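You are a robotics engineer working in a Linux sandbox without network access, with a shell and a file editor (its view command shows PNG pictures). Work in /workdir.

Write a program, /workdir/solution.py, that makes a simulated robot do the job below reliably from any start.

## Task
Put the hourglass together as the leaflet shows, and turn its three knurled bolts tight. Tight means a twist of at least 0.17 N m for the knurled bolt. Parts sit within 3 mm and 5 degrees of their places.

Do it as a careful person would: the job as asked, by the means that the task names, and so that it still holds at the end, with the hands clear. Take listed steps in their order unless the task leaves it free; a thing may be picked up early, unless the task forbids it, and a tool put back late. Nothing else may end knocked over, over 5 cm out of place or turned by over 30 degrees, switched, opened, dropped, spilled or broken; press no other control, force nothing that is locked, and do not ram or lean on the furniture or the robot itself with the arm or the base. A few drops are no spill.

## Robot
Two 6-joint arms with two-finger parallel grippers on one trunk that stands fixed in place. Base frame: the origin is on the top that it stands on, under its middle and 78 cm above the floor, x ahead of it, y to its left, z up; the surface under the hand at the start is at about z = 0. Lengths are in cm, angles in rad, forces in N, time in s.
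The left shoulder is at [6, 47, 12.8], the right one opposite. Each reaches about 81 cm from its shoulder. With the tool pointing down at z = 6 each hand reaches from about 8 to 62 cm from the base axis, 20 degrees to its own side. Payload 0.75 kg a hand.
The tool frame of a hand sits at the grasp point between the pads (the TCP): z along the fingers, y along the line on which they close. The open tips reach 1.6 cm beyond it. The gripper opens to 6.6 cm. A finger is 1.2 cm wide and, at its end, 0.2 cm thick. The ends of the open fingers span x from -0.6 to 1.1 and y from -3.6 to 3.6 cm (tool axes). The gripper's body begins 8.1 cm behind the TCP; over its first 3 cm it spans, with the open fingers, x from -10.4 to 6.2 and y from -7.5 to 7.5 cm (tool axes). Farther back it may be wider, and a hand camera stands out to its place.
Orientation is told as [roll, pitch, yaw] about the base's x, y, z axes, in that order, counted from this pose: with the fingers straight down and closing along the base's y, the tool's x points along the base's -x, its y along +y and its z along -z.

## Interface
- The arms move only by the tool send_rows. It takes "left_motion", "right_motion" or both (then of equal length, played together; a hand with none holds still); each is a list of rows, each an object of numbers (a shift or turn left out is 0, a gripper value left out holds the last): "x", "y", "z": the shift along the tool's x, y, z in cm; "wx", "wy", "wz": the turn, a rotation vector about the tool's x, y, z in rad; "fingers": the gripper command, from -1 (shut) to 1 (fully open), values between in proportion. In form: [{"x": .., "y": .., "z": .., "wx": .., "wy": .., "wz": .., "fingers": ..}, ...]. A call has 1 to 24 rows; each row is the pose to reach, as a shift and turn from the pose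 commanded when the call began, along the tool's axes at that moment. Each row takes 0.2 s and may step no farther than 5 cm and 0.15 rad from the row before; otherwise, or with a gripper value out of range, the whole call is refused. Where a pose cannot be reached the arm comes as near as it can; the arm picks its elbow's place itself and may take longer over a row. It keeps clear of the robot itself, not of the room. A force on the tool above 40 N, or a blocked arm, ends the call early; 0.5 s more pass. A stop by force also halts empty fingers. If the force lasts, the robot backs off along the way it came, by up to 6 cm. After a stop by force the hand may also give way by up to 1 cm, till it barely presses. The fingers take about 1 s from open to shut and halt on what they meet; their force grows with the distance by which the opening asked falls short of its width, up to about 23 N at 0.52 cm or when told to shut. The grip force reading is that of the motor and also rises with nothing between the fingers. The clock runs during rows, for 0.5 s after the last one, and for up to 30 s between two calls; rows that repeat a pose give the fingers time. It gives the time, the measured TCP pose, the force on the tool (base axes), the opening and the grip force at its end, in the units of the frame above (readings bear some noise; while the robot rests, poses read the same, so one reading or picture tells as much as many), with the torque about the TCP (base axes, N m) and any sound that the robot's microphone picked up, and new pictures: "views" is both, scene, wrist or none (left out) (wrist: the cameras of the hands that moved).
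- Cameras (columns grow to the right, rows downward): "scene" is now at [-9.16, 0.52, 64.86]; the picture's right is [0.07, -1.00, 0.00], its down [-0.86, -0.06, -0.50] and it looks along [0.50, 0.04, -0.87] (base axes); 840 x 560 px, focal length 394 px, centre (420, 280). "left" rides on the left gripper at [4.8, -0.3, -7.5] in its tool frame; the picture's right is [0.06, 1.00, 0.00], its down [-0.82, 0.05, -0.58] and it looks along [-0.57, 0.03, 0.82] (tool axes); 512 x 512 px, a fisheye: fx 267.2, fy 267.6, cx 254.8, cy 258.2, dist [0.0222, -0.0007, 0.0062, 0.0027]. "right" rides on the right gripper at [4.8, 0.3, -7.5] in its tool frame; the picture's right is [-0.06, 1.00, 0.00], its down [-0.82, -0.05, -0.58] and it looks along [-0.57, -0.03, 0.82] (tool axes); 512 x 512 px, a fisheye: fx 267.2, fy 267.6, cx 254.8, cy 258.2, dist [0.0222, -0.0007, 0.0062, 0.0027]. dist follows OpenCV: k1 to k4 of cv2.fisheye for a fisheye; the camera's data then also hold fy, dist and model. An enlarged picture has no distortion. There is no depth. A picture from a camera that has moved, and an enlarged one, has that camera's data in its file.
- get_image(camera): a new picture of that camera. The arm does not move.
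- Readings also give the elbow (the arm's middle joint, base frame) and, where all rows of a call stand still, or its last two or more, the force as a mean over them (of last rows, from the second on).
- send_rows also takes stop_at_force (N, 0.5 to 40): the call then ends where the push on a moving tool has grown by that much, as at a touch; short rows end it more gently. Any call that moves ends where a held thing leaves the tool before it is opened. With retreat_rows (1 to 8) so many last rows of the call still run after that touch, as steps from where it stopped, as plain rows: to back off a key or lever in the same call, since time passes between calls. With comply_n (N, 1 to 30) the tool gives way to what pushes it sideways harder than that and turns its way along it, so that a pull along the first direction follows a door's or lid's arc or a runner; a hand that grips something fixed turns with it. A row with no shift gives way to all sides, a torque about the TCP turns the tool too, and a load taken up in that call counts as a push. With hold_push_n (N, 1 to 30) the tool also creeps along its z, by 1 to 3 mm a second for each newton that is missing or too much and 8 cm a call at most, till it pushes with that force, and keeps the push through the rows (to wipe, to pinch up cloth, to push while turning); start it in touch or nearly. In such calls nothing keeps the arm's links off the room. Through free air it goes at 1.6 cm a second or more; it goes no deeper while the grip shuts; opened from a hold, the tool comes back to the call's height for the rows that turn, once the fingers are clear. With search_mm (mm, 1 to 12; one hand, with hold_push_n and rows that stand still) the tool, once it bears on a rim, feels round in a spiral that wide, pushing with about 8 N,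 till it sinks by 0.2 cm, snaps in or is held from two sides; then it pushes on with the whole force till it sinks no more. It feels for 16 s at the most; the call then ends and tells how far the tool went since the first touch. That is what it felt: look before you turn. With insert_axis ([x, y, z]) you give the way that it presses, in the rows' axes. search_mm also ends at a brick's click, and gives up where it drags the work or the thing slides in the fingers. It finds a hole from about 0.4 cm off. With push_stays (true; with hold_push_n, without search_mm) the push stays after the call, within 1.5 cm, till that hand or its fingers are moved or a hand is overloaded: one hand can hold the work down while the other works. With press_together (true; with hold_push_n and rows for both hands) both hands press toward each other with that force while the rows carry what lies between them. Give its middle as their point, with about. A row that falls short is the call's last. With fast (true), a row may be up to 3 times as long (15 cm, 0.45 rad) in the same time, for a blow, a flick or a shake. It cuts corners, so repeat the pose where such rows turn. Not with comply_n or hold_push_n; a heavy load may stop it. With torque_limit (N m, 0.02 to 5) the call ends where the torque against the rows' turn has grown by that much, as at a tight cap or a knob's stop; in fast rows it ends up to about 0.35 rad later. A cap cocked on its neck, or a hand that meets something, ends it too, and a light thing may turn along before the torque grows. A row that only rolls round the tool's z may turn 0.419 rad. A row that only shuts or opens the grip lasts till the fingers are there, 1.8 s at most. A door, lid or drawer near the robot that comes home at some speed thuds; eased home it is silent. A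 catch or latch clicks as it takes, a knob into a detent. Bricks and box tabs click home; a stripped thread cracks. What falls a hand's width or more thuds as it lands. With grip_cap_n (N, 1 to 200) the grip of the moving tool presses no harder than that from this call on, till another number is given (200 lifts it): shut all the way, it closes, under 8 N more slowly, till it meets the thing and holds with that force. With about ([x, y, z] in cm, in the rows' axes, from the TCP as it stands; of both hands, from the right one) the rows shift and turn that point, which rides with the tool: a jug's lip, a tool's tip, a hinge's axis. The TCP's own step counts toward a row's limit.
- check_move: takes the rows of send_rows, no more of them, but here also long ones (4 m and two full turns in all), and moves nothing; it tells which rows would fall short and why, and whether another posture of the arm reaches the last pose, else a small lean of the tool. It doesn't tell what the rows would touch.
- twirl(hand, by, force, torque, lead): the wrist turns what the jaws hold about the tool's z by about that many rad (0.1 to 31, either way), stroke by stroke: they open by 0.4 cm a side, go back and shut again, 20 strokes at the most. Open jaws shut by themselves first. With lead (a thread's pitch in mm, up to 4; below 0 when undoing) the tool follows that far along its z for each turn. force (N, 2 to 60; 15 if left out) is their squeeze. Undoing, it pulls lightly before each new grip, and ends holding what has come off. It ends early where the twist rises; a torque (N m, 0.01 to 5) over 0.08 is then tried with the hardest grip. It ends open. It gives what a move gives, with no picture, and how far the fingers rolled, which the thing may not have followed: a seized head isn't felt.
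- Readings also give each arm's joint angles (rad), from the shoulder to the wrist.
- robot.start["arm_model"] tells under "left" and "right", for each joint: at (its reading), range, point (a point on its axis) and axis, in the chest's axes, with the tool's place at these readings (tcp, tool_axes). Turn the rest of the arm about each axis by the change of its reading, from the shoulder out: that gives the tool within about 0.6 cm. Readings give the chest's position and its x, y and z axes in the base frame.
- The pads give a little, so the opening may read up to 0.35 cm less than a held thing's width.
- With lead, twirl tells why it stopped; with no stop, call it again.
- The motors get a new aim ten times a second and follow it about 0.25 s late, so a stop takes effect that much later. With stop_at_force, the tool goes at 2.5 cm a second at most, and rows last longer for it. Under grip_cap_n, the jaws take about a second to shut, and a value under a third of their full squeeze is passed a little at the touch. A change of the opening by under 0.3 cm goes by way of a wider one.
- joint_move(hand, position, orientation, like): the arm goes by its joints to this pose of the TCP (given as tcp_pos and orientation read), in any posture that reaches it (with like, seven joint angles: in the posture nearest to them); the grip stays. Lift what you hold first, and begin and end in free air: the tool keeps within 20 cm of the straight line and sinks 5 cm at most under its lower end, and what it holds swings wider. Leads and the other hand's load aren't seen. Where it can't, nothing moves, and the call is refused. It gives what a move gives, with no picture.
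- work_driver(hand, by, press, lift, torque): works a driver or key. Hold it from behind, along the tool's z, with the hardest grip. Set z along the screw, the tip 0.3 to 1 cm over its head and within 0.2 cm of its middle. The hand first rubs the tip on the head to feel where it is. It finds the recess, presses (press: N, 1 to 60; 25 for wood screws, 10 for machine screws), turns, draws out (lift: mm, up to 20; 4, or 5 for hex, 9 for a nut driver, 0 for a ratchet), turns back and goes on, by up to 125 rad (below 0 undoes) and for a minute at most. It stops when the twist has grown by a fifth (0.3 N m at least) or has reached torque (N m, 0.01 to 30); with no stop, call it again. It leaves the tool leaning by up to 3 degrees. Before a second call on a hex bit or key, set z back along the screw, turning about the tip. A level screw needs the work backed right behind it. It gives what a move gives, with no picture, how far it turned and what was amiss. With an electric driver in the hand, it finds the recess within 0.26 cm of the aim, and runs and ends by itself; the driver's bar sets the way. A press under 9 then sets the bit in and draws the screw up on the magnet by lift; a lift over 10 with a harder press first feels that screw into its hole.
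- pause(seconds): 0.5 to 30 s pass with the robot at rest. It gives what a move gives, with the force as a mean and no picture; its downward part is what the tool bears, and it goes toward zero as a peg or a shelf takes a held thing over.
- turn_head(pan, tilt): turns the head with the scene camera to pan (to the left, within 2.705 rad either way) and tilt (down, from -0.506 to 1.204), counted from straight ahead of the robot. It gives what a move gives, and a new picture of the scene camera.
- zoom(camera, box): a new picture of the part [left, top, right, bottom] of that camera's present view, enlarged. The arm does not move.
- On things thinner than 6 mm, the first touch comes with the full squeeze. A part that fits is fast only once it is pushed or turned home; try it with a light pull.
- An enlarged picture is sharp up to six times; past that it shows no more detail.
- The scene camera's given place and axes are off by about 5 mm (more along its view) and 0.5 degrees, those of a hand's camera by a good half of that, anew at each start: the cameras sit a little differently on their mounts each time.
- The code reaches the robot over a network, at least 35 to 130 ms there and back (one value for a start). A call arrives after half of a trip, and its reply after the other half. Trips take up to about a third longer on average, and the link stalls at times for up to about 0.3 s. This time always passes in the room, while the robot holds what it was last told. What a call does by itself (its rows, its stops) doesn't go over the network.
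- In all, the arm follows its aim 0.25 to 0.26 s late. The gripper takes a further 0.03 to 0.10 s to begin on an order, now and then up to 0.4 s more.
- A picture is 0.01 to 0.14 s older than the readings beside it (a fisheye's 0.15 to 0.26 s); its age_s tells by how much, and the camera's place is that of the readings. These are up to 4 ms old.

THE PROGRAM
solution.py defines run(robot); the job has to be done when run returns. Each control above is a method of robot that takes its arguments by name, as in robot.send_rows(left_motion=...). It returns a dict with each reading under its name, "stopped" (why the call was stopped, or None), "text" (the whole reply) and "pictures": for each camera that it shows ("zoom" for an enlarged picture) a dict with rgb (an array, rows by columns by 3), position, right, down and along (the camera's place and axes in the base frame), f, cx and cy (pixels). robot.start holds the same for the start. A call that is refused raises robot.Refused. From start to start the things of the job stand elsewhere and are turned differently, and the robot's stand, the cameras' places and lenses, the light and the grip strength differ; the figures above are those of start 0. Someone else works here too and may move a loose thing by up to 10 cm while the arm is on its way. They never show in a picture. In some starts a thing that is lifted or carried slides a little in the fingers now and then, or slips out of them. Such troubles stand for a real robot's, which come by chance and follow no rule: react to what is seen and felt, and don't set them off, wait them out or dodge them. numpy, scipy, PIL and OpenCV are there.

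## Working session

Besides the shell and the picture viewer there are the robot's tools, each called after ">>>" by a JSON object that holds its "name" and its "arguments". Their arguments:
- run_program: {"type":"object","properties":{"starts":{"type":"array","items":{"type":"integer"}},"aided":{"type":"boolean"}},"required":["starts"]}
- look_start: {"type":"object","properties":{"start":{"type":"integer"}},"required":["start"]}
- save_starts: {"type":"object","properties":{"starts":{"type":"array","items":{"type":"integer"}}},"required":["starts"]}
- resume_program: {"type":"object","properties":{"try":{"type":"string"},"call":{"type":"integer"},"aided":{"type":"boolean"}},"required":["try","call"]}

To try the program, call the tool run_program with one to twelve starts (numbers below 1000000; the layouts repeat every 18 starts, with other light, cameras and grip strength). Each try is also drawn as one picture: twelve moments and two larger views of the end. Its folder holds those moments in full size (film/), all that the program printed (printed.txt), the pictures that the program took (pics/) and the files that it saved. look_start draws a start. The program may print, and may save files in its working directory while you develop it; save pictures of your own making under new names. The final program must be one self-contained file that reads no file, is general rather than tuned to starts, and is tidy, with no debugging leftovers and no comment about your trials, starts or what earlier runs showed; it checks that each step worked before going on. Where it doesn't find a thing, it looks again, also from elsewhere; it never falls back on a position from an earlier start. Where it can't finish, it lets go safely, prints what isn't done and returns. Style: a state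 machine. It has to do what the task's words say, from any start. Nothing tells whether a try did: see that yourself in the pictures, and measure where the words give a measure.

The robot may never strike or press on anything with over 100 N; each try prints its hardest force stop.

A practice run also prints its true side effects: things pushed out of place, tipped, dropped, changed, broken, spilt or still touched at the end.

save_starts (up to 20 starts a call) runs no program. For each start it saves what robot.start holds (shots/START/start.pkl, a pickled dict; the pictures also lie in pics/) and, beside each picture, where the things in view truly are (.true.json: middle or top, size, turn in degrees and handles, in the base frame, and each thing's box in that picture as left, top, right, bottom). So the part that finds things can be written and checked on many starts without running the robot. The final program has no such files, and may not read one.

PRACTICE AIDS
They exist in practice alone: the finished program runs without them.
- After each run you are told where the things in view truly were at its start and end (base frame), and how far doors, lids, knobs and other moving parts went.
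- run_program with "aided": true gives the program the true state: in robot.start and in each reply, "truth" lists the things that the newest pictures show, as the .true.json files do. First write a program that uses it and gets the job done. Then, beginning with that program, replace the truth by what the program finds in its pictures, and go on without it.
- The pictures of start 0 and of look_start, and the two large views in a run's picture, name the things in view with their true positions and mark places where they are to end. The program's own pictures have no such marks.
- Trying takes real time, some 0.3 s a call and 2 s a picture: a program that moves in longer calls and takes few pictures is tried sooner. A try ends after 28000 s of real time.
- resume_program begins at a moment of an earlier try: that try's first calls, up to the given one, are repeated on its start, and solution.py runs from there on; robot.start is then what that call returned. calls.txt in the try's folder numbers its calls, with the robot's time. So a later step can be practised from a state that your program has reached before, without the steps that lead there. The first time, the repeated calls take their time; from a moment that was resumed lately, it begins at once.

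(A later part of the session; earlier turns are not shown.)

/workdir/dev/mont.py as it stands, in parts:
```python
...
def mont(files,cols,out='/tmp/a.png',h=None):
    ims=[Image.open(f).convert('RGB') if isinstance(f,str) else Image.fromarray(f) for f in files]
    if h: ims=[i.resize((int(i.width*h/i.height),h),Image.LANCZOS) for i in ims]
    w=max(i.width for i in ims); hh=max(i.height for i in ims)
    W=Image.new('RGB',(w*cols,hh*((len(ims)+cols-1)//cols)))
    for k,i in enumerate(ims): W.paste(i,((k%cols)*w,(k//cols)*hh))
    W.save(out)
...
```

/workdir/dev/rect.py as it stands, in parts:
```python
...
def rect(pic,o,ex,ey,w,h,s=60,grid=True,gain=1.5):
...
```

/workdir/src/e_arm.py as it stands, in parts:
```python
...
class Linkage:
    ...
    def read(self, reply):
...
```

```bash
cd /workdir; cat src/a_head.py src/b_shapes.py src/c_fit.py
```

```text
"""Assembles the hourglass: cork ring, sand glass, cork ring, three pillars, top plate, three bolts.

Parts are found in the scene camera and located by fitting their outlines to the pictures of the
scene camera and the hand cameras. A state machine runs through the leaflet's steps; each step is
checked before the next one begins. Lengths are in cm, angles in rad.
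"""
import itertools
import math

import cv2
import numpy as np
from scipy.spatial.transform import Rotation

UP = np.array([0.0, 0.0, 1.0])


# ---------------------------------------------------------------------------- rigid motions

def rot_x(a):
    c, s = math.cos(a), math.sin(a)
    return np.array([[1, 0, 0], [0, c, -s], [0, s, c]])


def rot_y(a):
    c, s = math.cos(a), math.sin(a)
    return np.array([[c, 0, s], [0, 1, 0], [-s, 0, c]])


def rot_z(a):
    c, s = math.cos(a), math.sin(a)
    return np.array([[c, -s, 0], [s, c, 0], [0, 0, 1]])


def rot_vec(w):
    return cv2.Rodrigues(np.array(w, float))[0]


def vec_of(R):
    return Rotation.from_matrix(R[:3, :3]).as_rotvec()


def pose(p=(0, 0, 0), R=None):
    T = np.eye(4)
    T[:3, 3] = p
    if R is not None:
        T[:3, :3] = R
    return T


def inverse(T):
    return pose(-T[:3, :3].T @ T[:3, 3], T[:3, :3].T)


def apply(T, P):
    return np.asarray(P, float) @ T[:3, :3].T + T[:3, 3]


def shifted(T, d):
    return pose(T[:3, 3] + d, T[:3, :3])


def twist(x):
    """The small motion with shift x[:3] and rotation vector x[3:]."""
    return pose(x[:3], rot_vec(x[3:6]))


def norm(v):
    return float(np.linalg.norm(v))


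def unit(v):
    return v / np.maximum(np.linalg.norm(v, axis=-1, keepdims=True), 1e-12)


def wrap(a, period=2 * math.pi):
    return (a + period / 2) % period - period / 2


def turn_onto(a, b):
    """The shortest rotation that takes direction a to direction b."""
    axis = np.cross(a, b)
    return rot_vec(unit(axis) * math.atan2(norm(axis), a @ b))


def lean(T):
    return math.acos(np.clip(T[2, 2], -1, 1))


def heading(T):
    return math.atan2(T[1, 0], T[0, 0])


# ---------------------------------------------------------------------------- shapes of the parts

OUTLINE, CREASE, HOLE = 0, 1, 2


class Lathe:
    """A solid of revolution. Its profile (radius, height) runs from the bottom outward and up."""

    def __init__(self, profile, creases=(), holes=(), skip=(), spacing=0.2):
        self.profile = np.array(profile, float)
        step = unit(np.diff(self.profile, axis=0))
        self.normals = np.c_[step[:, 1], -step[:, 0]]
        self.creases, self.holes, self.skip, self.spacing = creases, holes, skip, spacing
        self.radius = self.profile[:, 0].max()
        self.height = self.profile[:, 1].max()

    def edges(self, eye):
        """Edge points seen from eye, with their tangents, outward directions and kinds."""
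        found = []
        closed = np.allclose(self.profile[0], self.profile[-1])
        count = len(self.normals)
        for i in range(0 if closed else 1, count):
            r, z = self.profile[i]
            a, b = self.normals[i - 1], self.normals[i]
            if i in self.skip or a[0] * b[1] - a[1] * b[0] < 1e-6:
                continue
            phi = np.linspace(0, 2 * math.pi, max(20, int(2 * math.pi * r / self.spacing)), False)
            out = np.c_[np.cos(phi), np.sin(phi), 0 * phi]
            reach, rise = out @ eye - r, eye[2] - z
            front_a, front_b = a[0] * reach + a[1] * rise > 0, b[0] * reach + b[1] * rise > 0
            keep = front_a != front_b
            kind = np.where(keep, OUTLINE, CREASE)
            side = out * (a[0] + b[0]) + UP * (a[1] + b[1])
            if i in self.holes:
                kind, side = kind * 0 + HOLE, -out
            if i in self.creases or i in self.holes:
                keep = front_a | front_b
            found.append(np.c_[out * r + UP * z, np.cross(UP, out), side, kind][keep])
        rho, toward = math.hypot(eye[0], eye[1]), math.atan2(eye[1], eye[0])
        for (r0, z0), (r1, z1), n in zip(self.profile, self.profile[1:], self.normals):
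            if n[0] < 0.2:
                continue
            c = (r0 - n[1] * (eye[2] - z0) / n[0]) / max(rho, 1e-6)
            steps = int(math.hypot(r1 - r0, z1 - z0) / self.spacing)
            if abs(c) >= 1 or steps < 1:
                continue
            t = (np.arange(steps)[:, None] + 0.5) / steps
            for phi in (toward + math.acos(c), toward - math.acos(c)):
                out = np.array([math.cos(phi), math.sin(phi), 0])
                a, b = out * r0 + UP * z0, out * r1 + UP * z1
                rest = np.r_[unit(b - a), out * n[0] + UP * n[1], OUTLINE]
                found.append(np.c_[a + t * (b - a), np.tile(rest, (steps, 1))])
        return np.vstack(found)

    def hides(self, P, eye):
        """Which of the points P the solid hides from eye."""
        d = unit(eye - P)
        far = np.linalg.norm(eye - P, axis=1)
        hidden = np.zeros(len(P), bool)
        dd, pd, pp = (d[:, :2] ** 2).sum(1), (P[:, :2] * d[:, :2]).sum(1), (P[:, :2] ** 2).sum(1)
        with np.errstate(divide="ignore", invalid="ignore"):
            for (r0, z0), (r1, z1) in zip(self.profile, self.profile[1:]):
                if abs(z1 - z0) < 1e-6:
                    t = (z0 - P[:, 2]) / d[:, 2]
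                    rr = pp + 2 * t * pd + t * t * dd
                    hidden |= (t > 0.05) & (t < far) & ((rr - r0 * r0) * (rr - r1 * r1) < 0)
                    continue
                k = (r1 - r0) / (z1 - z0)
                r, dr = r0 + k * (P[:, 2] - z0), k * d[:, 2]
                a, b, c = dd - dr * dr, pd - r * dr, pp - r * r
                root = np.sqrt(b * b - a * c)
                for t in ((-b - root) / a, (-b + root) / a):
                    z = P[:, 2] + t * d[:, 2]
                    hidden |= (t > 0.05) & (t < far) & ((z - z0) * (z - z1) < 0)
        return hidden


class Prism:
    """A flat polygon, counter-clockwise, raised to a height."""

    def __init__(self, corners, height, spacing=0.25):
        self.corners, self.height = np.array(corners, float), height
        self.sides = np.roll(self.corners, -1, axis=0) - self.corners
        rows = []
        for a, side in zip(self.corners, self.sides):
            steps = max(1, round(norm(side) / spacing))
            for t in (np.arange(steps) + 0.5) / steps:
                along = unit(side)
                rows.append([*(a + t * side), 0, *along, 0, along[1], -along[0], 0, OUTLINE])
        self.rim = np.array(rows)

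    def edges(self, eye):
        facing = ((eye - self.rim[:, :3]) * self.rim[:, 6:9]).sum(1) > 0
        top, bottom = self.rim.copy(), self.rim.copy()
        top[:, 2], top[:, 8], bottom[:, 8] = self.height, 1, -1
        return np.vstack([top[facing != (eye[2] > self.height)], bottom[facing != (eye[2] < 0)]])

    def hides(self, P, eye):
        d = eye - P
        rel = self.corners[None] - P[:, None, :2]
        with np.errstate(divide="ignore", invalid="ignore"):
            det = d[:, None, 0] * self.sides[:, 1] - d[:, None, 1] * self.sides[:, 0]
            t = (rel[..., 0] * self.sides[:, 1] - rel[..., 1] * self.sides[:, 0]) / det
            s = (rel[..., 0] * d[:, None, 1] - rel[..., 1] * d[:, None, 0]) / det
            z = P[:, None, 2] + t * d[:, None, 2]
            crossing = (s >= 0) & (s < 1)
            hidden = (crossing & (t > 0.003) & (t < 1) & (z > 0) & (z < self.height)).any(1)
            for level in (0, self.height):
                at = (level - P[:, 2]) / d[:, 2]
                inside = (crossing & (t > at[:, None])).sum(1) % 2 == 1
                hidden |= inside & (at > 0.003) & (at < 1)
        return hidden


class Drilled:
    """A solid with three holes in its top, on the circle of the pillars."""

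    def __init__(self, solid, hole_radius):
        self.solid, self.height = solid, solid.height
        phi = np.linspace(0, 2 * math.pi, 24, False)
        out = np.c_[np.cos(phi), np.sin(phi), 0 * phi]
        self.rims = np.vstack([np.c_[seat + UP * self.height + out * hole_radius, np.cross(UP, out),
                                     -out, 0 * phi + HOLE] for seat in SEATS])

    def edges(self, eye):
        return np.vstack([self.solid.edges(eye), self.rims[:len(self.rims) * int(eye[2] > self.height)]])

    def hides(self, P, eye):
        return self.solid.hides(P, eye)


def mirrored(half, height):
    return half + [(r, height - z) for r, z in reversed(half)]


def plate_outline():
    end = [(SEAT_RADIUS + 1.53 * math.cos(a), 1.53 * math.sin(a)) for a in np.radians(range(-90, 91, 30))]
    arm = np.array([(2.0, -1.5)] + end + [(2.0, 1.5)])
    return np.vstack([arm @ rot_z(k * THIRD)[:2, :2].T for k in range(3)])


THIRD = 2 * math.pi / 3
SEAT_RADIUS = 4.61
SEATS = [rot_z(k * THIRD)[:, 0] * SEAT_RADIUS for k in range(3)]
BASE = Drilled(Lathe([(0, 0), (6.4, 0), (6.4, 2.19), (6.1, 2.5), (2.128, 2.5), (2.128, 1.8), (0, 1.8)],
                     creases=(2,), holes=(4,), skip=(1,), spacing=0.3), 0.58)
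RING = Lathe([(1.22, 0), (2.1, 0), (2.1, 1.7), (1.22, 1.7), (1.22, 0)])
PILLAR = Lathe(mirrored([(0, 0), (0.43, 0), (0.525, 0.1), (0.525, 0.6), (0.89, 0.6), (0.89, 1.9),
                         (0.75, 2.2), (0.89, 2.5)], 13.1))
GLASS = Lathe(mirrored([(0, 0), (1.15, 0), (1.15, 1.1), (2.2, 1.6), (2.5, 2.5), (2.2, 3.6), (0.3, 5.5)], 11.2))
BOLT = Lathe([(0, 0), (0.25, 0), (0.25, 14), (1.25, 14), (1.25, 15.6), (1.1, 15.8), (0, 15.8)])
PLATE = Drilled(Prism(plate_outline(), 1.2), 0.625)


# ---------------------------------------------------------------------------- pictures and outline fitting

CONTRAST = np.array([[1 / 3, 1, 0], [1 / 3, -1, 0.8], [1 / 3, 0, -0.8]], np.float32)


class View:
    """One picture with its lens. Points are given in the camera's own frame."""

    def __init__(self, picture):
        self.rgb = picture["rgb"]
        self.given = pose(picture["position"], Rotation.from_matrix(
            np.array([picture["right"], picture["down"], picture["along"]]).T).as_matrix())
        self.focal = np.array([picture["f"], picture.get("fy", picture["f"])], float)
        self.centre = np.array([picture["cx"], picture["cy"]], float) - 0.5
        self.dist = picture.get("dist")
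        self.size = np.array(self.rgb.shape[1::-1])
        self.smooth = cv2.GaussianBlur(self.rgb.astype(np.float32), (0, 0), 0.8)

    def bend(self, theta):
        return theta * (1 + sum(k * theta ** (2 * i + 2) for i, k in enumerate(self.dist)))

    def project(self, C):
        if self.dist is None:
            return self.centre + self.focal * C[..., :2] / np.maximum(C[..., 2:], 1e-3)
        r = np.maximum(np.hypot(C[..., :1], C[..., 1:2]), 1e-9)
        return self.centre + self.focal * C[..., :2] / r * self.bend(np.arctan2(r, C[..., 2:]))

    def rays(self, U):
        m = (np.asarray(U, float) - self.centre) / self.focal
        if self.dist is None:
            return unit(np.concatenate([m, np.ones_like(m[..., :1])], -1))
        r = np.maximum(np.linalg.norm(m, axis=-1, keepdims=True), 1e-9)
        theta = r
        for _ in range(6):
            theta = theta * r / self.bend(theta)
        return np.concatenate([m / r * np.sin(theta), np.cos(theta)], -1)

    def shows(self, U, margin=2):
        inside = ((U > margin) & (U < self.size - 1 - margin)).all(-1)
        if self.dist is not None:
            inside &= np.linalg.norm(U - self.centre, axis=-1) < 285 - margin
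        return inside

    def colours(self, U):
        U = U.astype(np.float32)
        return cv2.remap(self.smooth, U[..., 0], U[..., 1], cv2.INTER_LINEAR, borderMode=cv2.BORDER_REPLICATE)


def tone(rgb):
    """Brightness, redness and yellowness on a logarithmic scale."""
    c = np.log(rgb + 10.0)
    return np.stack([c.mean(-1), c[..., 0] - c[..., 1], c[..., 1] - c[..., 2]], -1)


class Trace:
    """The edges of one body in one picture, and where the picture has edges near them."""

    def __init__(self, view, kind, T, blockers, reach):
        self.view, shape, weigh = view, kind.shape, kind.weigh
        eye = inverse(T)[:3, 3]
        rows = shape.edges(eye)
        C = apply(T, rows[:, :3])
        U = view.project(C)
        seen = view.shows(U) & (C[:, 2] > 1)
        seen &= ~shape.hides(rows[:, :3] + 0.02 * unit(rows[:, 6:9]), eye)
        for other, T_other in blockers:
            back = inverse(T_other)
            seen &= ~other.hides(apply(back, C), back[:3, 3])
        rows, C, U = rows[seen], C[seen], U[seen]
        self.points, self.kind, self.start = rows[:, :3], rows[:, 9], U
        self.count = len(rows)
        if not self.count:
            return
        along = unit(view.project(C + 0.01 * rows[:, 3:6] @ T[:3, :3].T) - U)
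        normal = np.c_[along[:, 1], -along[:, 0]]
        outward = view.project(C + 0.01 * rows[:, 6:9] @ T[:3, :3].T) - U
        self.normal = normal * np.where((normal * outward).sum(1) < 0, -1, 1)[:, None]
        span = int(reach) + 5
        steps = np.arange(-span, span + 1.0)
        line = U[:, None] + steps[None, :, None] * self.normal[:, None]
        colours = sum(view.colours(line + s * along[:, None]) for s in (-1.2, 0, 1.2)) / 3
        change = colours[:, 2:] - colours[:, :-2]
        size = np.linalg.norm(change @ CONTRAST, axis=-1)
        left, mid, right = size[:, 1:-3], size[:, 2:-2], size[:, 3:-1]
        inner, outer = colours[:, 1:-5], colours[:, 5:-1]
        score = weigh(inner, outer, self.kind[:, None]) * view.shows(line[:, 3:-3])
        self.peak = np.where((mid > left) & (mid >= right), score, 0)
        nudge = 0.5 * (right - left) / np.maximum(2 * mid - left - right, 1e-6)
        self.offset = steps[3:-3] + np.clip(nudge, -0.5, 0.5)

    def moved(self, T):
        """How far each edge point lies along its normal when the body is at T."""
        return ((self.view.project(apply(T, self.points)) - self.start) * self.normal).sum(1)

    def match(self, at, width):
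        """The likeliest picture edge for each point, and the trust in it."""
        score = self.peak * np.exp(-0.5 * ((self.offset - at[:, None]) / width) ** 2)
        best = score.argmax(1)[:, None]
        top = np.take_along_axis(score, best, 1)[:, 0]
        return np.take_along_axis(self.offset, best, 1)[:, 0], top / (top + 0.25)


def plain_edges(inner, outer, kind):
    change = tone(outer) - tone(inner)
    size = np.linalg.norm(change * [1, 2.5, 2], axis=-1)
    size = np.where(kind == HOLE, -1.5 * change[..., 0], size)
    return np.tanh(np.maximum(size - 0.04, 0) / 0.4)


class Sight:
    """One part in one picture, as a function of the belief's state and of a small error of its own."""

    OWN_ERROR = np.array([0.012, 0.012, 0.02, 0.002, 0.002, 0.002])

    def __init__(self, view, camera, part, blockers):
        self.view, self.camera, self.part, self.blockers = view, camera, part, blockers
        self.own, self.support, self.count = np.zeros(6), 0.0, 0
        belief, self.pivot = part.belief, pose(UP * part.kind.shape.height / 2)
        back = inverse(self.place(belief.mean) @ self.pivot)
        self.chain = np.zeros((6, len(belief.mean)))
        for name in set(camera.blocks() + part.blocks()):
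            for i in belief.slots[name]:
                x = belief.mean.copy()
                x[i] += 1e-4
                D = back @ self.place(x) @ self.pivot
                self.chain[:, i] = np.array([*D[:3, 3], D[2, 1], D[0, 2], D[1, 0]]) * 1e4

    def place(self, x):
        return inverse(self.camera.at(x)) @ self.nudged(self.part.at(x), self.own)

    def nudged(self, T, d):
        return T @ self.pivot @ twist(d) @ inverse(self.pivot)

    def trace(self, x, reach):
        T, back = self.place(x), inverse(self.camera.at(x))
        blockers = [(shape, back @ place(x)) for shape, place in self.blockers]
        trace = Trace(self.view, self.part.kind, T, blockers, reach)
        if trace.count:
            trace.slopes = np.array([trace.moved(self.nudged(T, 1e-3 * d)) * 1e3 for d in np.eye(6)]).T
        return trace


def fit(belief, sights, widths, x):
    """The state that lays the parts' edges on the pictures' edges, its covariance and its surprise.

    widths are the search widths of the successive rounds, as angles seen from the camera.
    """
    size, x = len(x), x.copy()
    prior = np.zeros((size + 6 * len(sights),) * 2)
    prior[:size, :size] = np.linalg.inv(belief.cov)
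    prior[size:, size:] = np.diag(np.tile(Sight.OWN_ERROR ** -2.0, len(sights)))
    for angle in widths:
        traced = []
        for k, sight in enumerate(sights):
            width = max(angle * sight.view.focal[0], 1.0)
            trace = sight.trace(x, 2.5 * width)
            sight.count, sight.support = trace.count, 0.0
            if trace.count:
                traced.append((sight, trace, width, np.c_[sight.chain, np.eye(6, 6 * len(sights), 6 * k)]))
        away = np.concatenate([x - belief.mean] + [sight.own for sight in sights])
        step = np.zeros(len(away))
        for shrink in (1, 0.8, 0.6, 0.5):
            information, pull = prior.copy(), -prior @ (away + step)
            for sight, trace, width, chain in traced:
                at = trace.slopes @ (chain @ step)
                target, trust = trace.match(at, width)
                scale = max(0.6 * width * shrink, 0.5)
                weight = trust / (1 + ((target - at) / scale) ** 2) / (2 * scale) ** 2
                information += chain.T @ (trace.slopes.T @ (trace.slopes * weight[:, None])) @ chain
                pull += chain.T @ (trace.slopes.T @ (weight * (target - at)))
                sight.support = float(np.mean((trust > 0.3) & (np.abs(target - at) < max(width, 1.3))))
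            step += np.linalg.solve(information, pull)
        x += step[:size]
        for k, sight in enumerate(sights):
            sight.own = sight.own + step[size + 6 * k:size + 6 * k + 6]
    away += step
    return x, np.linalg.inv(information)[:size, :size], math.sqrt(away @ prior @ away)
```

```bash
cd /workdir; cat src/d_belief.py src/e_arm.py dev/xlib.py dev/dv.py dev/mont.py dev/rect.py dev/e4.py
```

```text
# ---------------------------------------------------------------------------- the belief about the world

class Belief:
    """One joint Gaussian over the errors of the cameras, of the arms and of the parts' poses."""

    def __init__(self):
        self.slots, self.mean, self.cov = {}, np.zeros(0), np.zeros((0, 0))

    def renew(self, name, sigma, keep=0.0):
        """Forgets all but the share keep of what is known about a block, whose spread is sigma."""
        sigma = np.asarray(sigma, float)
        if name not in self.slots:
            self.slots[name] = np.arange(len(self.mean), len(self.mean) + len(sigma))
            self.mean, self.cov = np.pad(self.mean, (0, len(sigma))), np.pad(self.cov, (0, len(sigma)))
        i = self.slots[name]
        self.mean[i] *= keep
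        self.cov[i] *= keep
        self.cov[:, i] *= keep
        self.cov[i, i] += (1 - keep ** 2) * sigma ** 2

    def loosen(self, name, sigma):
        i = self.slots[name]
        self.cov[i, i] += np.asarray(sigma, float) ** 2

    def get(self, name, x=None):
        return (self.mean if x is None else x)[self.slots[name]]


class Part:
    """A rigid part that lies on the table, sits on another part or is held by an arm."""

    def __init__(self, belief, name, kind):
        self.belief, self.name, self.kind = belief, name, kind
        self.parent, self.anchor, self.offset = None, np.eye(4), np.eye(4)
        self.known = self.fitted = False

    def put(self, T, sigma, parent=None, pivot=(0, 0, 0)):
        """Sets the pose in the world; its errors are shifts and turns about the pivot, in the part's axes."""
        self.parent, self.known = parent, True
        self.anchor, self.offset = T @ pose(pivot), pose(-np.asarray(pivot, float))
        if parent is not None:
            self.anchor = inverse(parent.at()) @ self.anchor
        self.belief.renew(self.name, sigma)

    def at(self, x=None):
        T = self.anchor @ twist(self.belief.get(self.name, x)) @ self.offset
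        return T if self.parent is None else self.parent.at(x) @ T

    def blocks(self):
        return [self.name] + (self.parent.blocks() if self.parent is not None else [])

    def middle(self):
        return apply(self.at(), UP * self.kind.shape.height / 2)


class SceneCamera:
    name = "scene"

    def __init__(self, belief, picture):
        self.belief, self.whole = belief, View(picture)
        belief.renew("scene", [0.5, 0.5, 0.8, 0.01, 0.01, 0.01])

    def at(self, x=None):
        return self.whole.given @ twist(self.belief.get("scene", x))

    def blocks(self):
        return ["scene"]


class HandCamera:
    def __init__(self, belief, arm, picture):
        self.belief, self.arm, self.whole, self.name = belief, arm, View(picture), arm.side
        self.mount = inverse(arm.forward(arm.q)) @ self.whole.given
        belief.renew(arm.side + " camera", [0.3, 0.3, 0.45, 0.006, 0.006, 0.006])

    def at(self, x=None):
        return self.arm.at(x) @ self.mount @ twist(self.belief.get(self.name + " camera", x))

    def blocks(self):
        return self.arm.blocks() + [self.name + " camera"]


# ---------------------------------------------------------------------------- the arms

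TOOL_DOWN = np.diag([-1.0, 1.0, -1.0])
TOOL_AHEAD = np.array([[0, 0, 1.0], [0, 1, 0], [-1, 0, 0]])
UPPER_ARM, FOREARM, HAND_LENGTH = np.array([6.0, 0, 30.0]), 30.0, 20.0
JOINTS = [0, 1, 3, 4, 5, 6]
PLAY = np.array([1.2, 1.2, 1.5, 2.5, 2.5, 2.5]) * 1e-3


def tool_axes(azimuth, pitch):
    """The fingers point down, raised by pitch toward the azimuth, and close along a level line."""
    return rot_z(azimuth) @ rot_y(-pitch) @ TOOL_DOWN


class Linkage:
    """The kinematics of one arm: as its motors read it, and corrected by the belief."""

    def __init__(self, belief, side, start):
        self.belief, self.side, self.sign = belief, side, 1 if side == "right" else -1
        model = start["arm_model"][side]
        self.shoulder = np.round(np.add(model["point"][1], start["chest position"]), 1)
        self.low, self.high = np.array(model["range"])[JOINTS].T
        self.q = np.array(start[side + "_joint angles"])[JOINTS]
        self.read(start)
        belief.renew(side + " zero", [0.025, 0.01, 0.012, 0.05, 0.04, 0.04])
        belief.renew(side + " flex", [0.005, 0.005, 0.02, 0.025])
        belief.renew(side + " play", PLAY)

    def read(self, reply):
        R = Rotation.from_euler("xyz", reply[self.side + "_orientation"]).as_matrix() @ TOOL_DOWN
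        rough = np.array(reply[self.side + "_joint angles"])[JOINTS]
        q = self.solve(pose(reply[self.side + "_tcp_pos"], R), rough)
        self.q = q if q is not None and np.abs(q - rough).max() < 0.02 else rough
        self.gap = reply[self.side + "_finger_gap"]
        self.squeeze = reply[self.side + "_grasp_force"]
        self.force = np.array(reply[self.side + "_ft_force"])

    def links(self, q):
        """Elbow, wrist and tool pose for these joint angles."""
        A = rot_z(self.sign * q[0]) @ rot_y(q[1])
        B = A @ rot_y(q[2] - math.pi / 2)
        C = B @ rot_x(self.sign * q[3]) @ rot_y(q[4]) @ rot_x(self.sign * q[5])
        elbow = self.shoulder + A @ UPPER_ARM
        wrist = elbow + FOREARM * B[:, 0]
        return elbow, wrist, pose(wrist + HAND_LENGTH * C[:, 0], C @ TOOL_AHEAD)

    def forward(self, q):
        return self.links(q)[2]

    def solve(self, T, like=None):
        """Joint angles for a tool pose, elbow up; the wrist is flipped only if like has it so."""
        w = T[:3, 3] - HAND_LENGTH * T[:3, 2] - self.shoulder
        azimuth, out, upper = math.atan2(w[1], w[0]), math.hypot(w[0], w[1]), norm(UPPER_ARM)
        c = (upper ** 2 + w @ w - FOREARM ** 2) / (2 * upper * norm(w))
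        if abs(c) > 1:
            return None
        raised = math.atan2(w[2], out) + math.acos(c)
        slope = math.atan2(w[2] - upper * math.sin(raised), out - upper * math.cos(raised))
        shoulder = math.pi / 2 - raised - math.atan2(UPPER_ARM[0], UPPER_ARM[2])
        M = (rot_z(azimuth) @ rot_y(-slope)).T @ T[:3, :3] @ TOOL_AHEAD.T
        s = -1 if like is not None and like[4] < 0 else 1
        return np.array([self.sign * azimuth, shoulder, math.pi / 2 - shoulder - slope,
                         self.sign * math.atan2(s * M[1, 0], -s * M[2, 0]),
                         s * math.acos(np.clip(M[0, 0], -1, 1)),
                         self.sign * math.atan2(s * M[0, 1], s * M[0, 2])])

    def error(self, q, x=None):
        """How far the joints truly stand from these readings: zero offsets, sag and play."""
        elbow, wrist, T = self.links(q)
        load = T[:3, 3] - 11 * T[:3, 2]
        across, along = rot_z(self.sign * q[0])[:, 1], (wrist - elbow) / FOREARM
        bend = rot_vec(along * self.sign * q[3]) @ across
        arms = [(across, load - self.shoulder), (across, load - elbow),
                (self.sign * along, load - wrist), (bend, load - wrist)]
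        levers = np.array([a[1] * r[0] - a[0] * r[1] for a, r in arms]) / FOREARM
        error = self.belief.get(self.side + " zero", x) + self.belief.get(self.side + " play", x)
        error[1:5] += levers * self.belief.get(self.side + " flex", x)
        return error

    def at(self, x=None):
        return self.forward(self.q + self.error(self.q, x))

    def blocks(self):
        return [self.side + name for name in (" zero", " flex", " play")]

    def joints_for(self, T):
        """The readings at which the tool truly stands at T, or None if that is beyond the arm."""
        q = self.solve(T)
        return None if q is None else q - self.error(q)

    def leeway(self, q):
        """The least angle that any joint has left before a stop or a stretched-out posture."""
        if q is None:
            return -1.0
        return min((q - self.low).min(), (self.high - q).min(), q[4] - 0.15, q[2] - 0.3)

import numpy as np, pickle, math
from scipy.spatial.transform import Rotation as Rot
R0=np.diag([-1.,1,-1])
def ori(r,p,y): return Rot.from_euler('xyz',[r,p,y]).as_matrix()@R0
def rx(a): c,s=math.cos(a),math.sin(a); return np.array([[1,0,0],[0,c,-s],[0,s,c]])
def ry(a): c,s=math.cos(a),math.sin(a); return np.array([[c,0,s],[0,1,0],[-s,0,c]])
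def rz(a): c,s=math.cos(a),math.sin(a); return np.array([[c,-s,0],[s,c,0],[0,0,1]])
SG={'left':-1,'right':1}
SH={'left':np.array([6,47,12.8]),'right':np.array([6,-47,12.8])}
RT=np.array([[0,0,1.],[0,1,0],[-1,0,0]])
LO=np.array([-3.054,-1.815,0.035,-3.054,-1.833,-3.054]); HI=np.array([3.054,1.222,3.107,3.054,2.199,3.054])
def fk(h,q):
    s=SG[h]
    A=rz(s*q[0]); B=A@ry(q[1]); el=SH[h]+B@np.array([6,0,30.])
    C=B@ry(q[2]-np.pi/2); w=el+C@np.array([30.,0,0])
    D=C@rx(s*q[3])@ry(q[4])@rx(s*q[5])
    return D@RT, w+D@np.array([20.,0,0])
def ik(h,R,p):
    s=SG[h]; w=p-20*R[:,2]-SH[h]; az=math.atan2(w[1],w[0]); r=math.hypot(w[0],w[1]); d=math.hypot(r,w[2]); L=math.hypot(6,30)
    c=(L*L+d*d-900)/(2*L*d)
    if abs(c)>1: return None
    up=math.atan2(w[2],r)+math.acos(c); q1=np.pi/2-up-math.atan2(6,30)
    e=math.atan2(w[2]-L*math.sin(up),r-L*math.cos(up)); q2=np.pi/2-q1-e
    M=(rz(az)@ry(-e)).T@R@RT.T
    b=math.acos(np.clip(M[0,0],-1,1)); a=math.atan2(M[1,0],-M[2,0]); c=math.atan2(M[0,1],M[0,2])
    return np.array([s*az,q1,q2,s*a,b,s*c])
def q6(l,h): return np.array(l[h+'_joint angles'])[[0,1,3,4,5,6]]
def toolR(az,pitch,roll=0): return rz(az)@ry(-pitch)@R0@rz(roll)
def aim(h,p,pitch,roll=0,daz=0):
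    d=np.array(p)-SH[h]; return toolR(math.atan2(d[1],d[0])+daz,pitch,roll)
def eul(R): return Rot.from_matrix(R@R0.T).as_euler('xyz')
def ok(q): return q is not None and (q>LO+.03).all() and (q<HI-.03).all() and q[4]>0.15
def proj(pic,P):
    d=np.array(P)-pic['position']; c=np.array([d@pic['right'],d@pic['down'],d@pic['along']])
    if 'dist' in pic:
        r=np.hypot(c[0],c[1]); th=np.arctan2(r,c[2]); k=pic['dist']; t=th*(1+k[0]*th**2+k[1]*th**4+k[2]*th**6+k[3]*th**8)
        return np.array([pic['cx']+pic['f']*t*c[0]/r,pic['cy']+pic['fy']*t*c[1]/r])
    return np.array([pic['cx']+pic['f']*c[0]/c[2],pic['cy']+pic['f']*c[1]/c[2]])
class X:
    def __init__(s,robot):
        s.robot=robot; s.last=robot.start; s.log=[]
        s.cmd={h:s.pose(h) for h in('left','right')}
    def pose(s,h): return ori(*s.last[h+'_orientation']),np.array(s.last[h+'_tcp_pos'])
    def call(s,name,tag=None,**kw):
        r=getattr(s.robot,name)(**kw)
        if 'clock' in r and 'left_tcp_pos' in r: s.last=r
        s.log.append(dict(name=name,tag=tag,kw=kw,r={k:v for k,v in r.items()},last={k:v for k,v in s.last.items() if k!='pictures'},cmd=dict(s.cmd)))
        return r
    def jm(s,h,p,R):
        s.call('joint_move',hand=h,position=[float(a) for a in p],orientation=[float(a) for a in eul(R)]); s.cmd[h]=(R,np.array(p,float))
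    def go(s,h,p,R=None,fingers=None,step=3.,hold=0,tag=None,line=False,**kw):
        Rc,pc=s.cmd[h]
        if R is None: R=Rc
        p=np.array(p,float); qa=ik(h,Rc,pc); qb=ik(h,R,p)
        if not ok(qb): print('UNREACHABLE',h,p,qb); return None
        n=max(1,math.ceil(np.linalg.norm(p-pc)/step*1.15),math.ceil(np.abs(qb-qa).sum()/0.14))
        path=[fk(h,qa+(qb-qa)*i/n) for i in range(1,n+1)]
        if line: path=[(Ri,pc+(p-pc)*(i+1)/n) for i,(Ri,_) in enumerate(path)]
        path+=[path[-1]]*hold
        while path:
            part,path=path[:24],path[24:]; Rc,pc=s.cmd[h]; rows=[]
            for Ri,pi in part:
                row=dict(zip(('x','y','z','wx','wy','wz'),map(float,np.r_[Rc.T@(pi-pc),Rot.from_matrix(Rc.T@Ri).as_rotvec()])))
                if fingers is not None: row['fingers']=fingers
                rows.append(row)
            s.cmd[h]=part[-1]
            r=s.call('send_rows',tag,**{h+'_motion':rows},**kw)
            if r['stopped'] or 'out of reach' in r['text']: print('STOP',r['stopped'],r['text'])
        return r
    def zoom(s,cam,P,w,tag):
        pic=s.call('get_image',tag,camera=cam)['pictures'][cam]
        for Pi,wi in zip(P,w):
            u=proj(pic,Pi); W,H=(840,560) if cam=='scene' else (512,512); a=wi*W/H
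            u=np.clip(u,[a,wi],[W-a,H-wi])
            s.call('zoom',tag,camera=cam,box=[int(u[0]-a),int(u[1]-wi),int(u[0]+a),int(u[1]+wi)])
    def show(s,h,txt=''):
        l=s.last
        print(txt,'t',l['clock'],'cmd',s.cmd[h][1].round(2),'rd',l[h+'_tcp_pos'],l[h+'_orientation'],'F',l[h+'_ft_force'],'T',l[h+'_ft_torque'],'gap',l[h+'_finger_gap'],l[h+'_grasp_force'])
    def save(s): pickle.dump(s.log,open('log.pkl','wb'))
import sys,glob,pickle,os
sys.path.insert(0,'/workdir/dev'); from mont import mont
for f in sorted(glob.glob('/workdir/src/*.py')): exec(compile(open(f).read(),f,'exec'))
np.set_printoptions(precision=3,suppress=True,linewidth=170)
def draw(sights,x=None,scale=1,crop=False,gain=1.4):
    v=sights[0].view
    im=np.clip(255*(v.rgb/255.)**(1/gain),0,255).astype(np.uint8); im=cv2.resize(im,None,fx=scale,fy=scale,interpolation=cv2.INTER_CUBIC); al=[]
    for s in sights:
        t=s.trace(x,3) if x is not None else s.last
        if not t.count: continue
        tg,tr=t.match(np.zeros(t.count),1.2); al.append(t.start)
        for u,a,b in zip(t.start,tg,tr):
            c=(0,255,0) if b>0.3 and abs(a)<1.2 else (255,0,255)
            cv2.circle(im,tuple(np.round(((u+.5)*scale-.5)*16).astype(int)),14,c,-1,cv2.LINE_AA,4)
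    if crop and al:
        al=np.vstack(al)*scale; c=(al.min(0)+al.max(0))/2; h=max(al.max(0)-al.min(0))/2+20
        im=cv2.getRectSubPix(im,(int(2*h),int(2*h)),tuple(c)); im=cv2.resize(im,(crop,crop),interpolation=cv2.INTER_AREA if 2*h>crop else cv2.INTER_CUBIC)
    return im
import sys
from PIL import Image
def mont(files,cols,out='/tmp/a.png',h=None):
    ims=[Image.open(f).convert('RGB') if isinstance(f,str) else Image.fromarray(f) for f in files]
    if h: ims=[i.resize((int(i.width*h/i.height),h),Image.LANCZOS) for i in ims]
    w=max(i.width for i in ims); hh=max(i.height for i in ims)
    W=Image.new('RGB',(w*cols,hh*((len(ims)+cols-1)//cols)))
    for k,i in enumerate(ims): W.paste(i,((k%cols)*w,(k//cols)*hh))
    W.save(out)
if __name__=='__main__':
    import glob
    d=glob.glob(f'/workdir/runs/{sys.argv[1]}*')[0]
    mont([glob.glob(f'{d}/pics/{a}*.png')[0] for a in sys.argv[3:]],int(sys.argv[2]))
exec(open('/workdir/dev/xlib.py').read())
import cv2,sys
sys.path.insert(0,'/workdir/dev'); from mont import mont
def projN(pic,P):
    d=P-pic['position']; c=d@np.array([pic['right'],pic['down'],pic['along']]).T
    if 'dist' in pic:
        r=np.hypot(c[...,0],c[...,1]); th=np.arctan2(r,c[...,2]); k=pic['dist']; t=th*(1+k[0]*th**2+k[1]*th**4+k[2]*th**6+k[3]*th**8)
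        return np.stack([pic['cx']+pic['f']*t*c[...,0]/r,pic['cy']+pic['fy']*t*c[...,1]/r],-1)
    return np.stack([pic['cx']+pic['f']*c[...,0]/c[...,2],pic['cy']+pic['f']*c[...,1]/c[...,2]],-1)
def rect(pic,o,ex,ey,w,h,s=60,grid=True,gain=1.5):
    a,b=np.meshgrid(np.arange(-w*s,w*s)/s,np.arange(-h*s,h*s)/s)
    u=projN(pic,np.array(o)+a[...,None]*np.array(ex)+b[...,None]*np.array(ey)).astype(np.float32)
    im=cv2.remap(pic['rgb'],u[...,0],u[...,1],cv2.INTER_CUBIC); im=np.clip(255*(im/255.)**(1/gain),0,255).astype(np.uint8)
    if grid:
        for i in range(-int(w),int(w)+1):
            for j in range(-int(h),int(h)+1): cv2.drawMarker(im,(int((i+w)*s),int((j+h)*s)),(255,0,255),cv2.MARKER_CROSS,7)
    return im
def run(robot):
    import os; print(os.getcwd(), os.path.exists('/workdir/NOTES.md'), os.cpu_count())
    x=X(robot)
    home={'left':[28,36,27],'right':[28,-36,27]}
    for h in home: x.jm(h,home[h],aim(h,home[h],0.2))
    B=np.array([28.3,-5.4,2.5])
    x.zoom('scene',[B],[46],'geo')
    for h in ('right','left'):
        x.go(h,[B[0]-3,B[1]-SG[h]*8,27],aim(h,B,0.6))
        for pitch,daz,back,z in [(0.4,0,3,21),(0.2,0,3,21),(0.7,0,14,21),(0.4,0.7,3,21),(0.4,-0.7,3,21),(0.4,0,10,27)]:
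            R=aim(h,B,pitch,0,daz); d=R[:,1]; f=np.array([d[1],-d[0],0]); p=np.array([B[0],B[1],z])-f*back
            if x.go(h,p,R,hold=1) is None: continue
            x.call('get_image','err',camera=h)
        x.go(h,home[h],aim(h,home[h],0.2))
    P=np.array([24,-8,24.])
    x.go('right',P,toolR(np.pi/2,0.),hold=2)
    for g in (1,0.27,-0.1,-0.45,-1):
        x.go('right',P,fingers=g,hold=6); x.show('right',f'g {g}'); x.call('get_image','own',camera='right')
    x.go('left',[22,10,27],toolR(-np.pi/2,0.95)); x.go('left',[24,8,26],hold=2)
    for az in (np.pi/2,np.pi,0.):
      for g in (-1,1):
        x.go('right',P,toolR(az,0.),fingers=g,hold=6); x.zoom('left',[P+[0,0,7],P+[0,0,1]],[150,55],'side')
    x.save()
```

```bash
cd /workdir; cat > /tmp/v.py <<'E'
exec(open('/workdir/dev/rect.py').read())
L=pickle.load(open('/workdir/runs/006_start0/log.pkl','rb'))
for i,l in enumerate(L):
    if l['tag']: print(i,l['name'],l['tag'],list(l['r'].get('pictures',{}).keys()), l['last']['right_finger_gap'])
own=[l['r']['pictures']['right']['rgb'] for l in L if l['tag']=='own']
mont(own,3)
side=[l['r']['pictures']['zoom']['rgb'] for l in L if l['tag']=='side' and l['name']=='zoom']
mont(side,4,'/tmp/b.png',h=400)
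E
python3 /tmp/v.py
```

```text
2 get_image geo ['scene'] 6.6
3 zoom geo ['zoom'] 6.6
6 get_image err ['right'] 6.6
8 get_image err ['right'] 6.6
10 get_image err ['right'] 6.6
13 get_image err ['right'] 6.6
15 get_image err ['right'] 6.6
17 get_image err ['right'] 6.6
21 get_image err ['left'] 6.6
23 get_image err ['left'] 6.6
25 get_image err ['left'] 6.6
28 get_image err ['left'] 6.6
30 get_image err ['left'] 6.6
32 get_image err ['left'] 6.6
36 get_image own ['right'] 6.6
38 get_image own ['right'] 4.2
40 get_image own ['right'] 2.99
42 get_image own ['right'] 1.78
44 get_image own ['right'] 0.01
49 get_image side ['left'] 0.01
50 zoom side ['zoom'] 0.01
51 zoom side ['zoom'] 0.01
53 get_image side ['left'] 6.59
54 zoom side ['zoom'] 6.59
55 zoom side ['zoom'] 6.59
57 get_image side ['left'] 0.02
58 zoom side ['zoom'] 0.02
59 zoom side ['zoom'] 0.02
61 get_image side ['left'] 6.61
62 zoom side ['zoom'] 6.61
63 zoom side ['zoom'] 6.61
66 get_image side ['left'] 0.0
67 zoom side ['zoom'] 0.0
68 zoom side ['zoom'] 0.0
70 get_image side ['left'] 6.56
71 zoom side ['zoom'] 6.56
72 zoom side ['zoom'] 6.56
```

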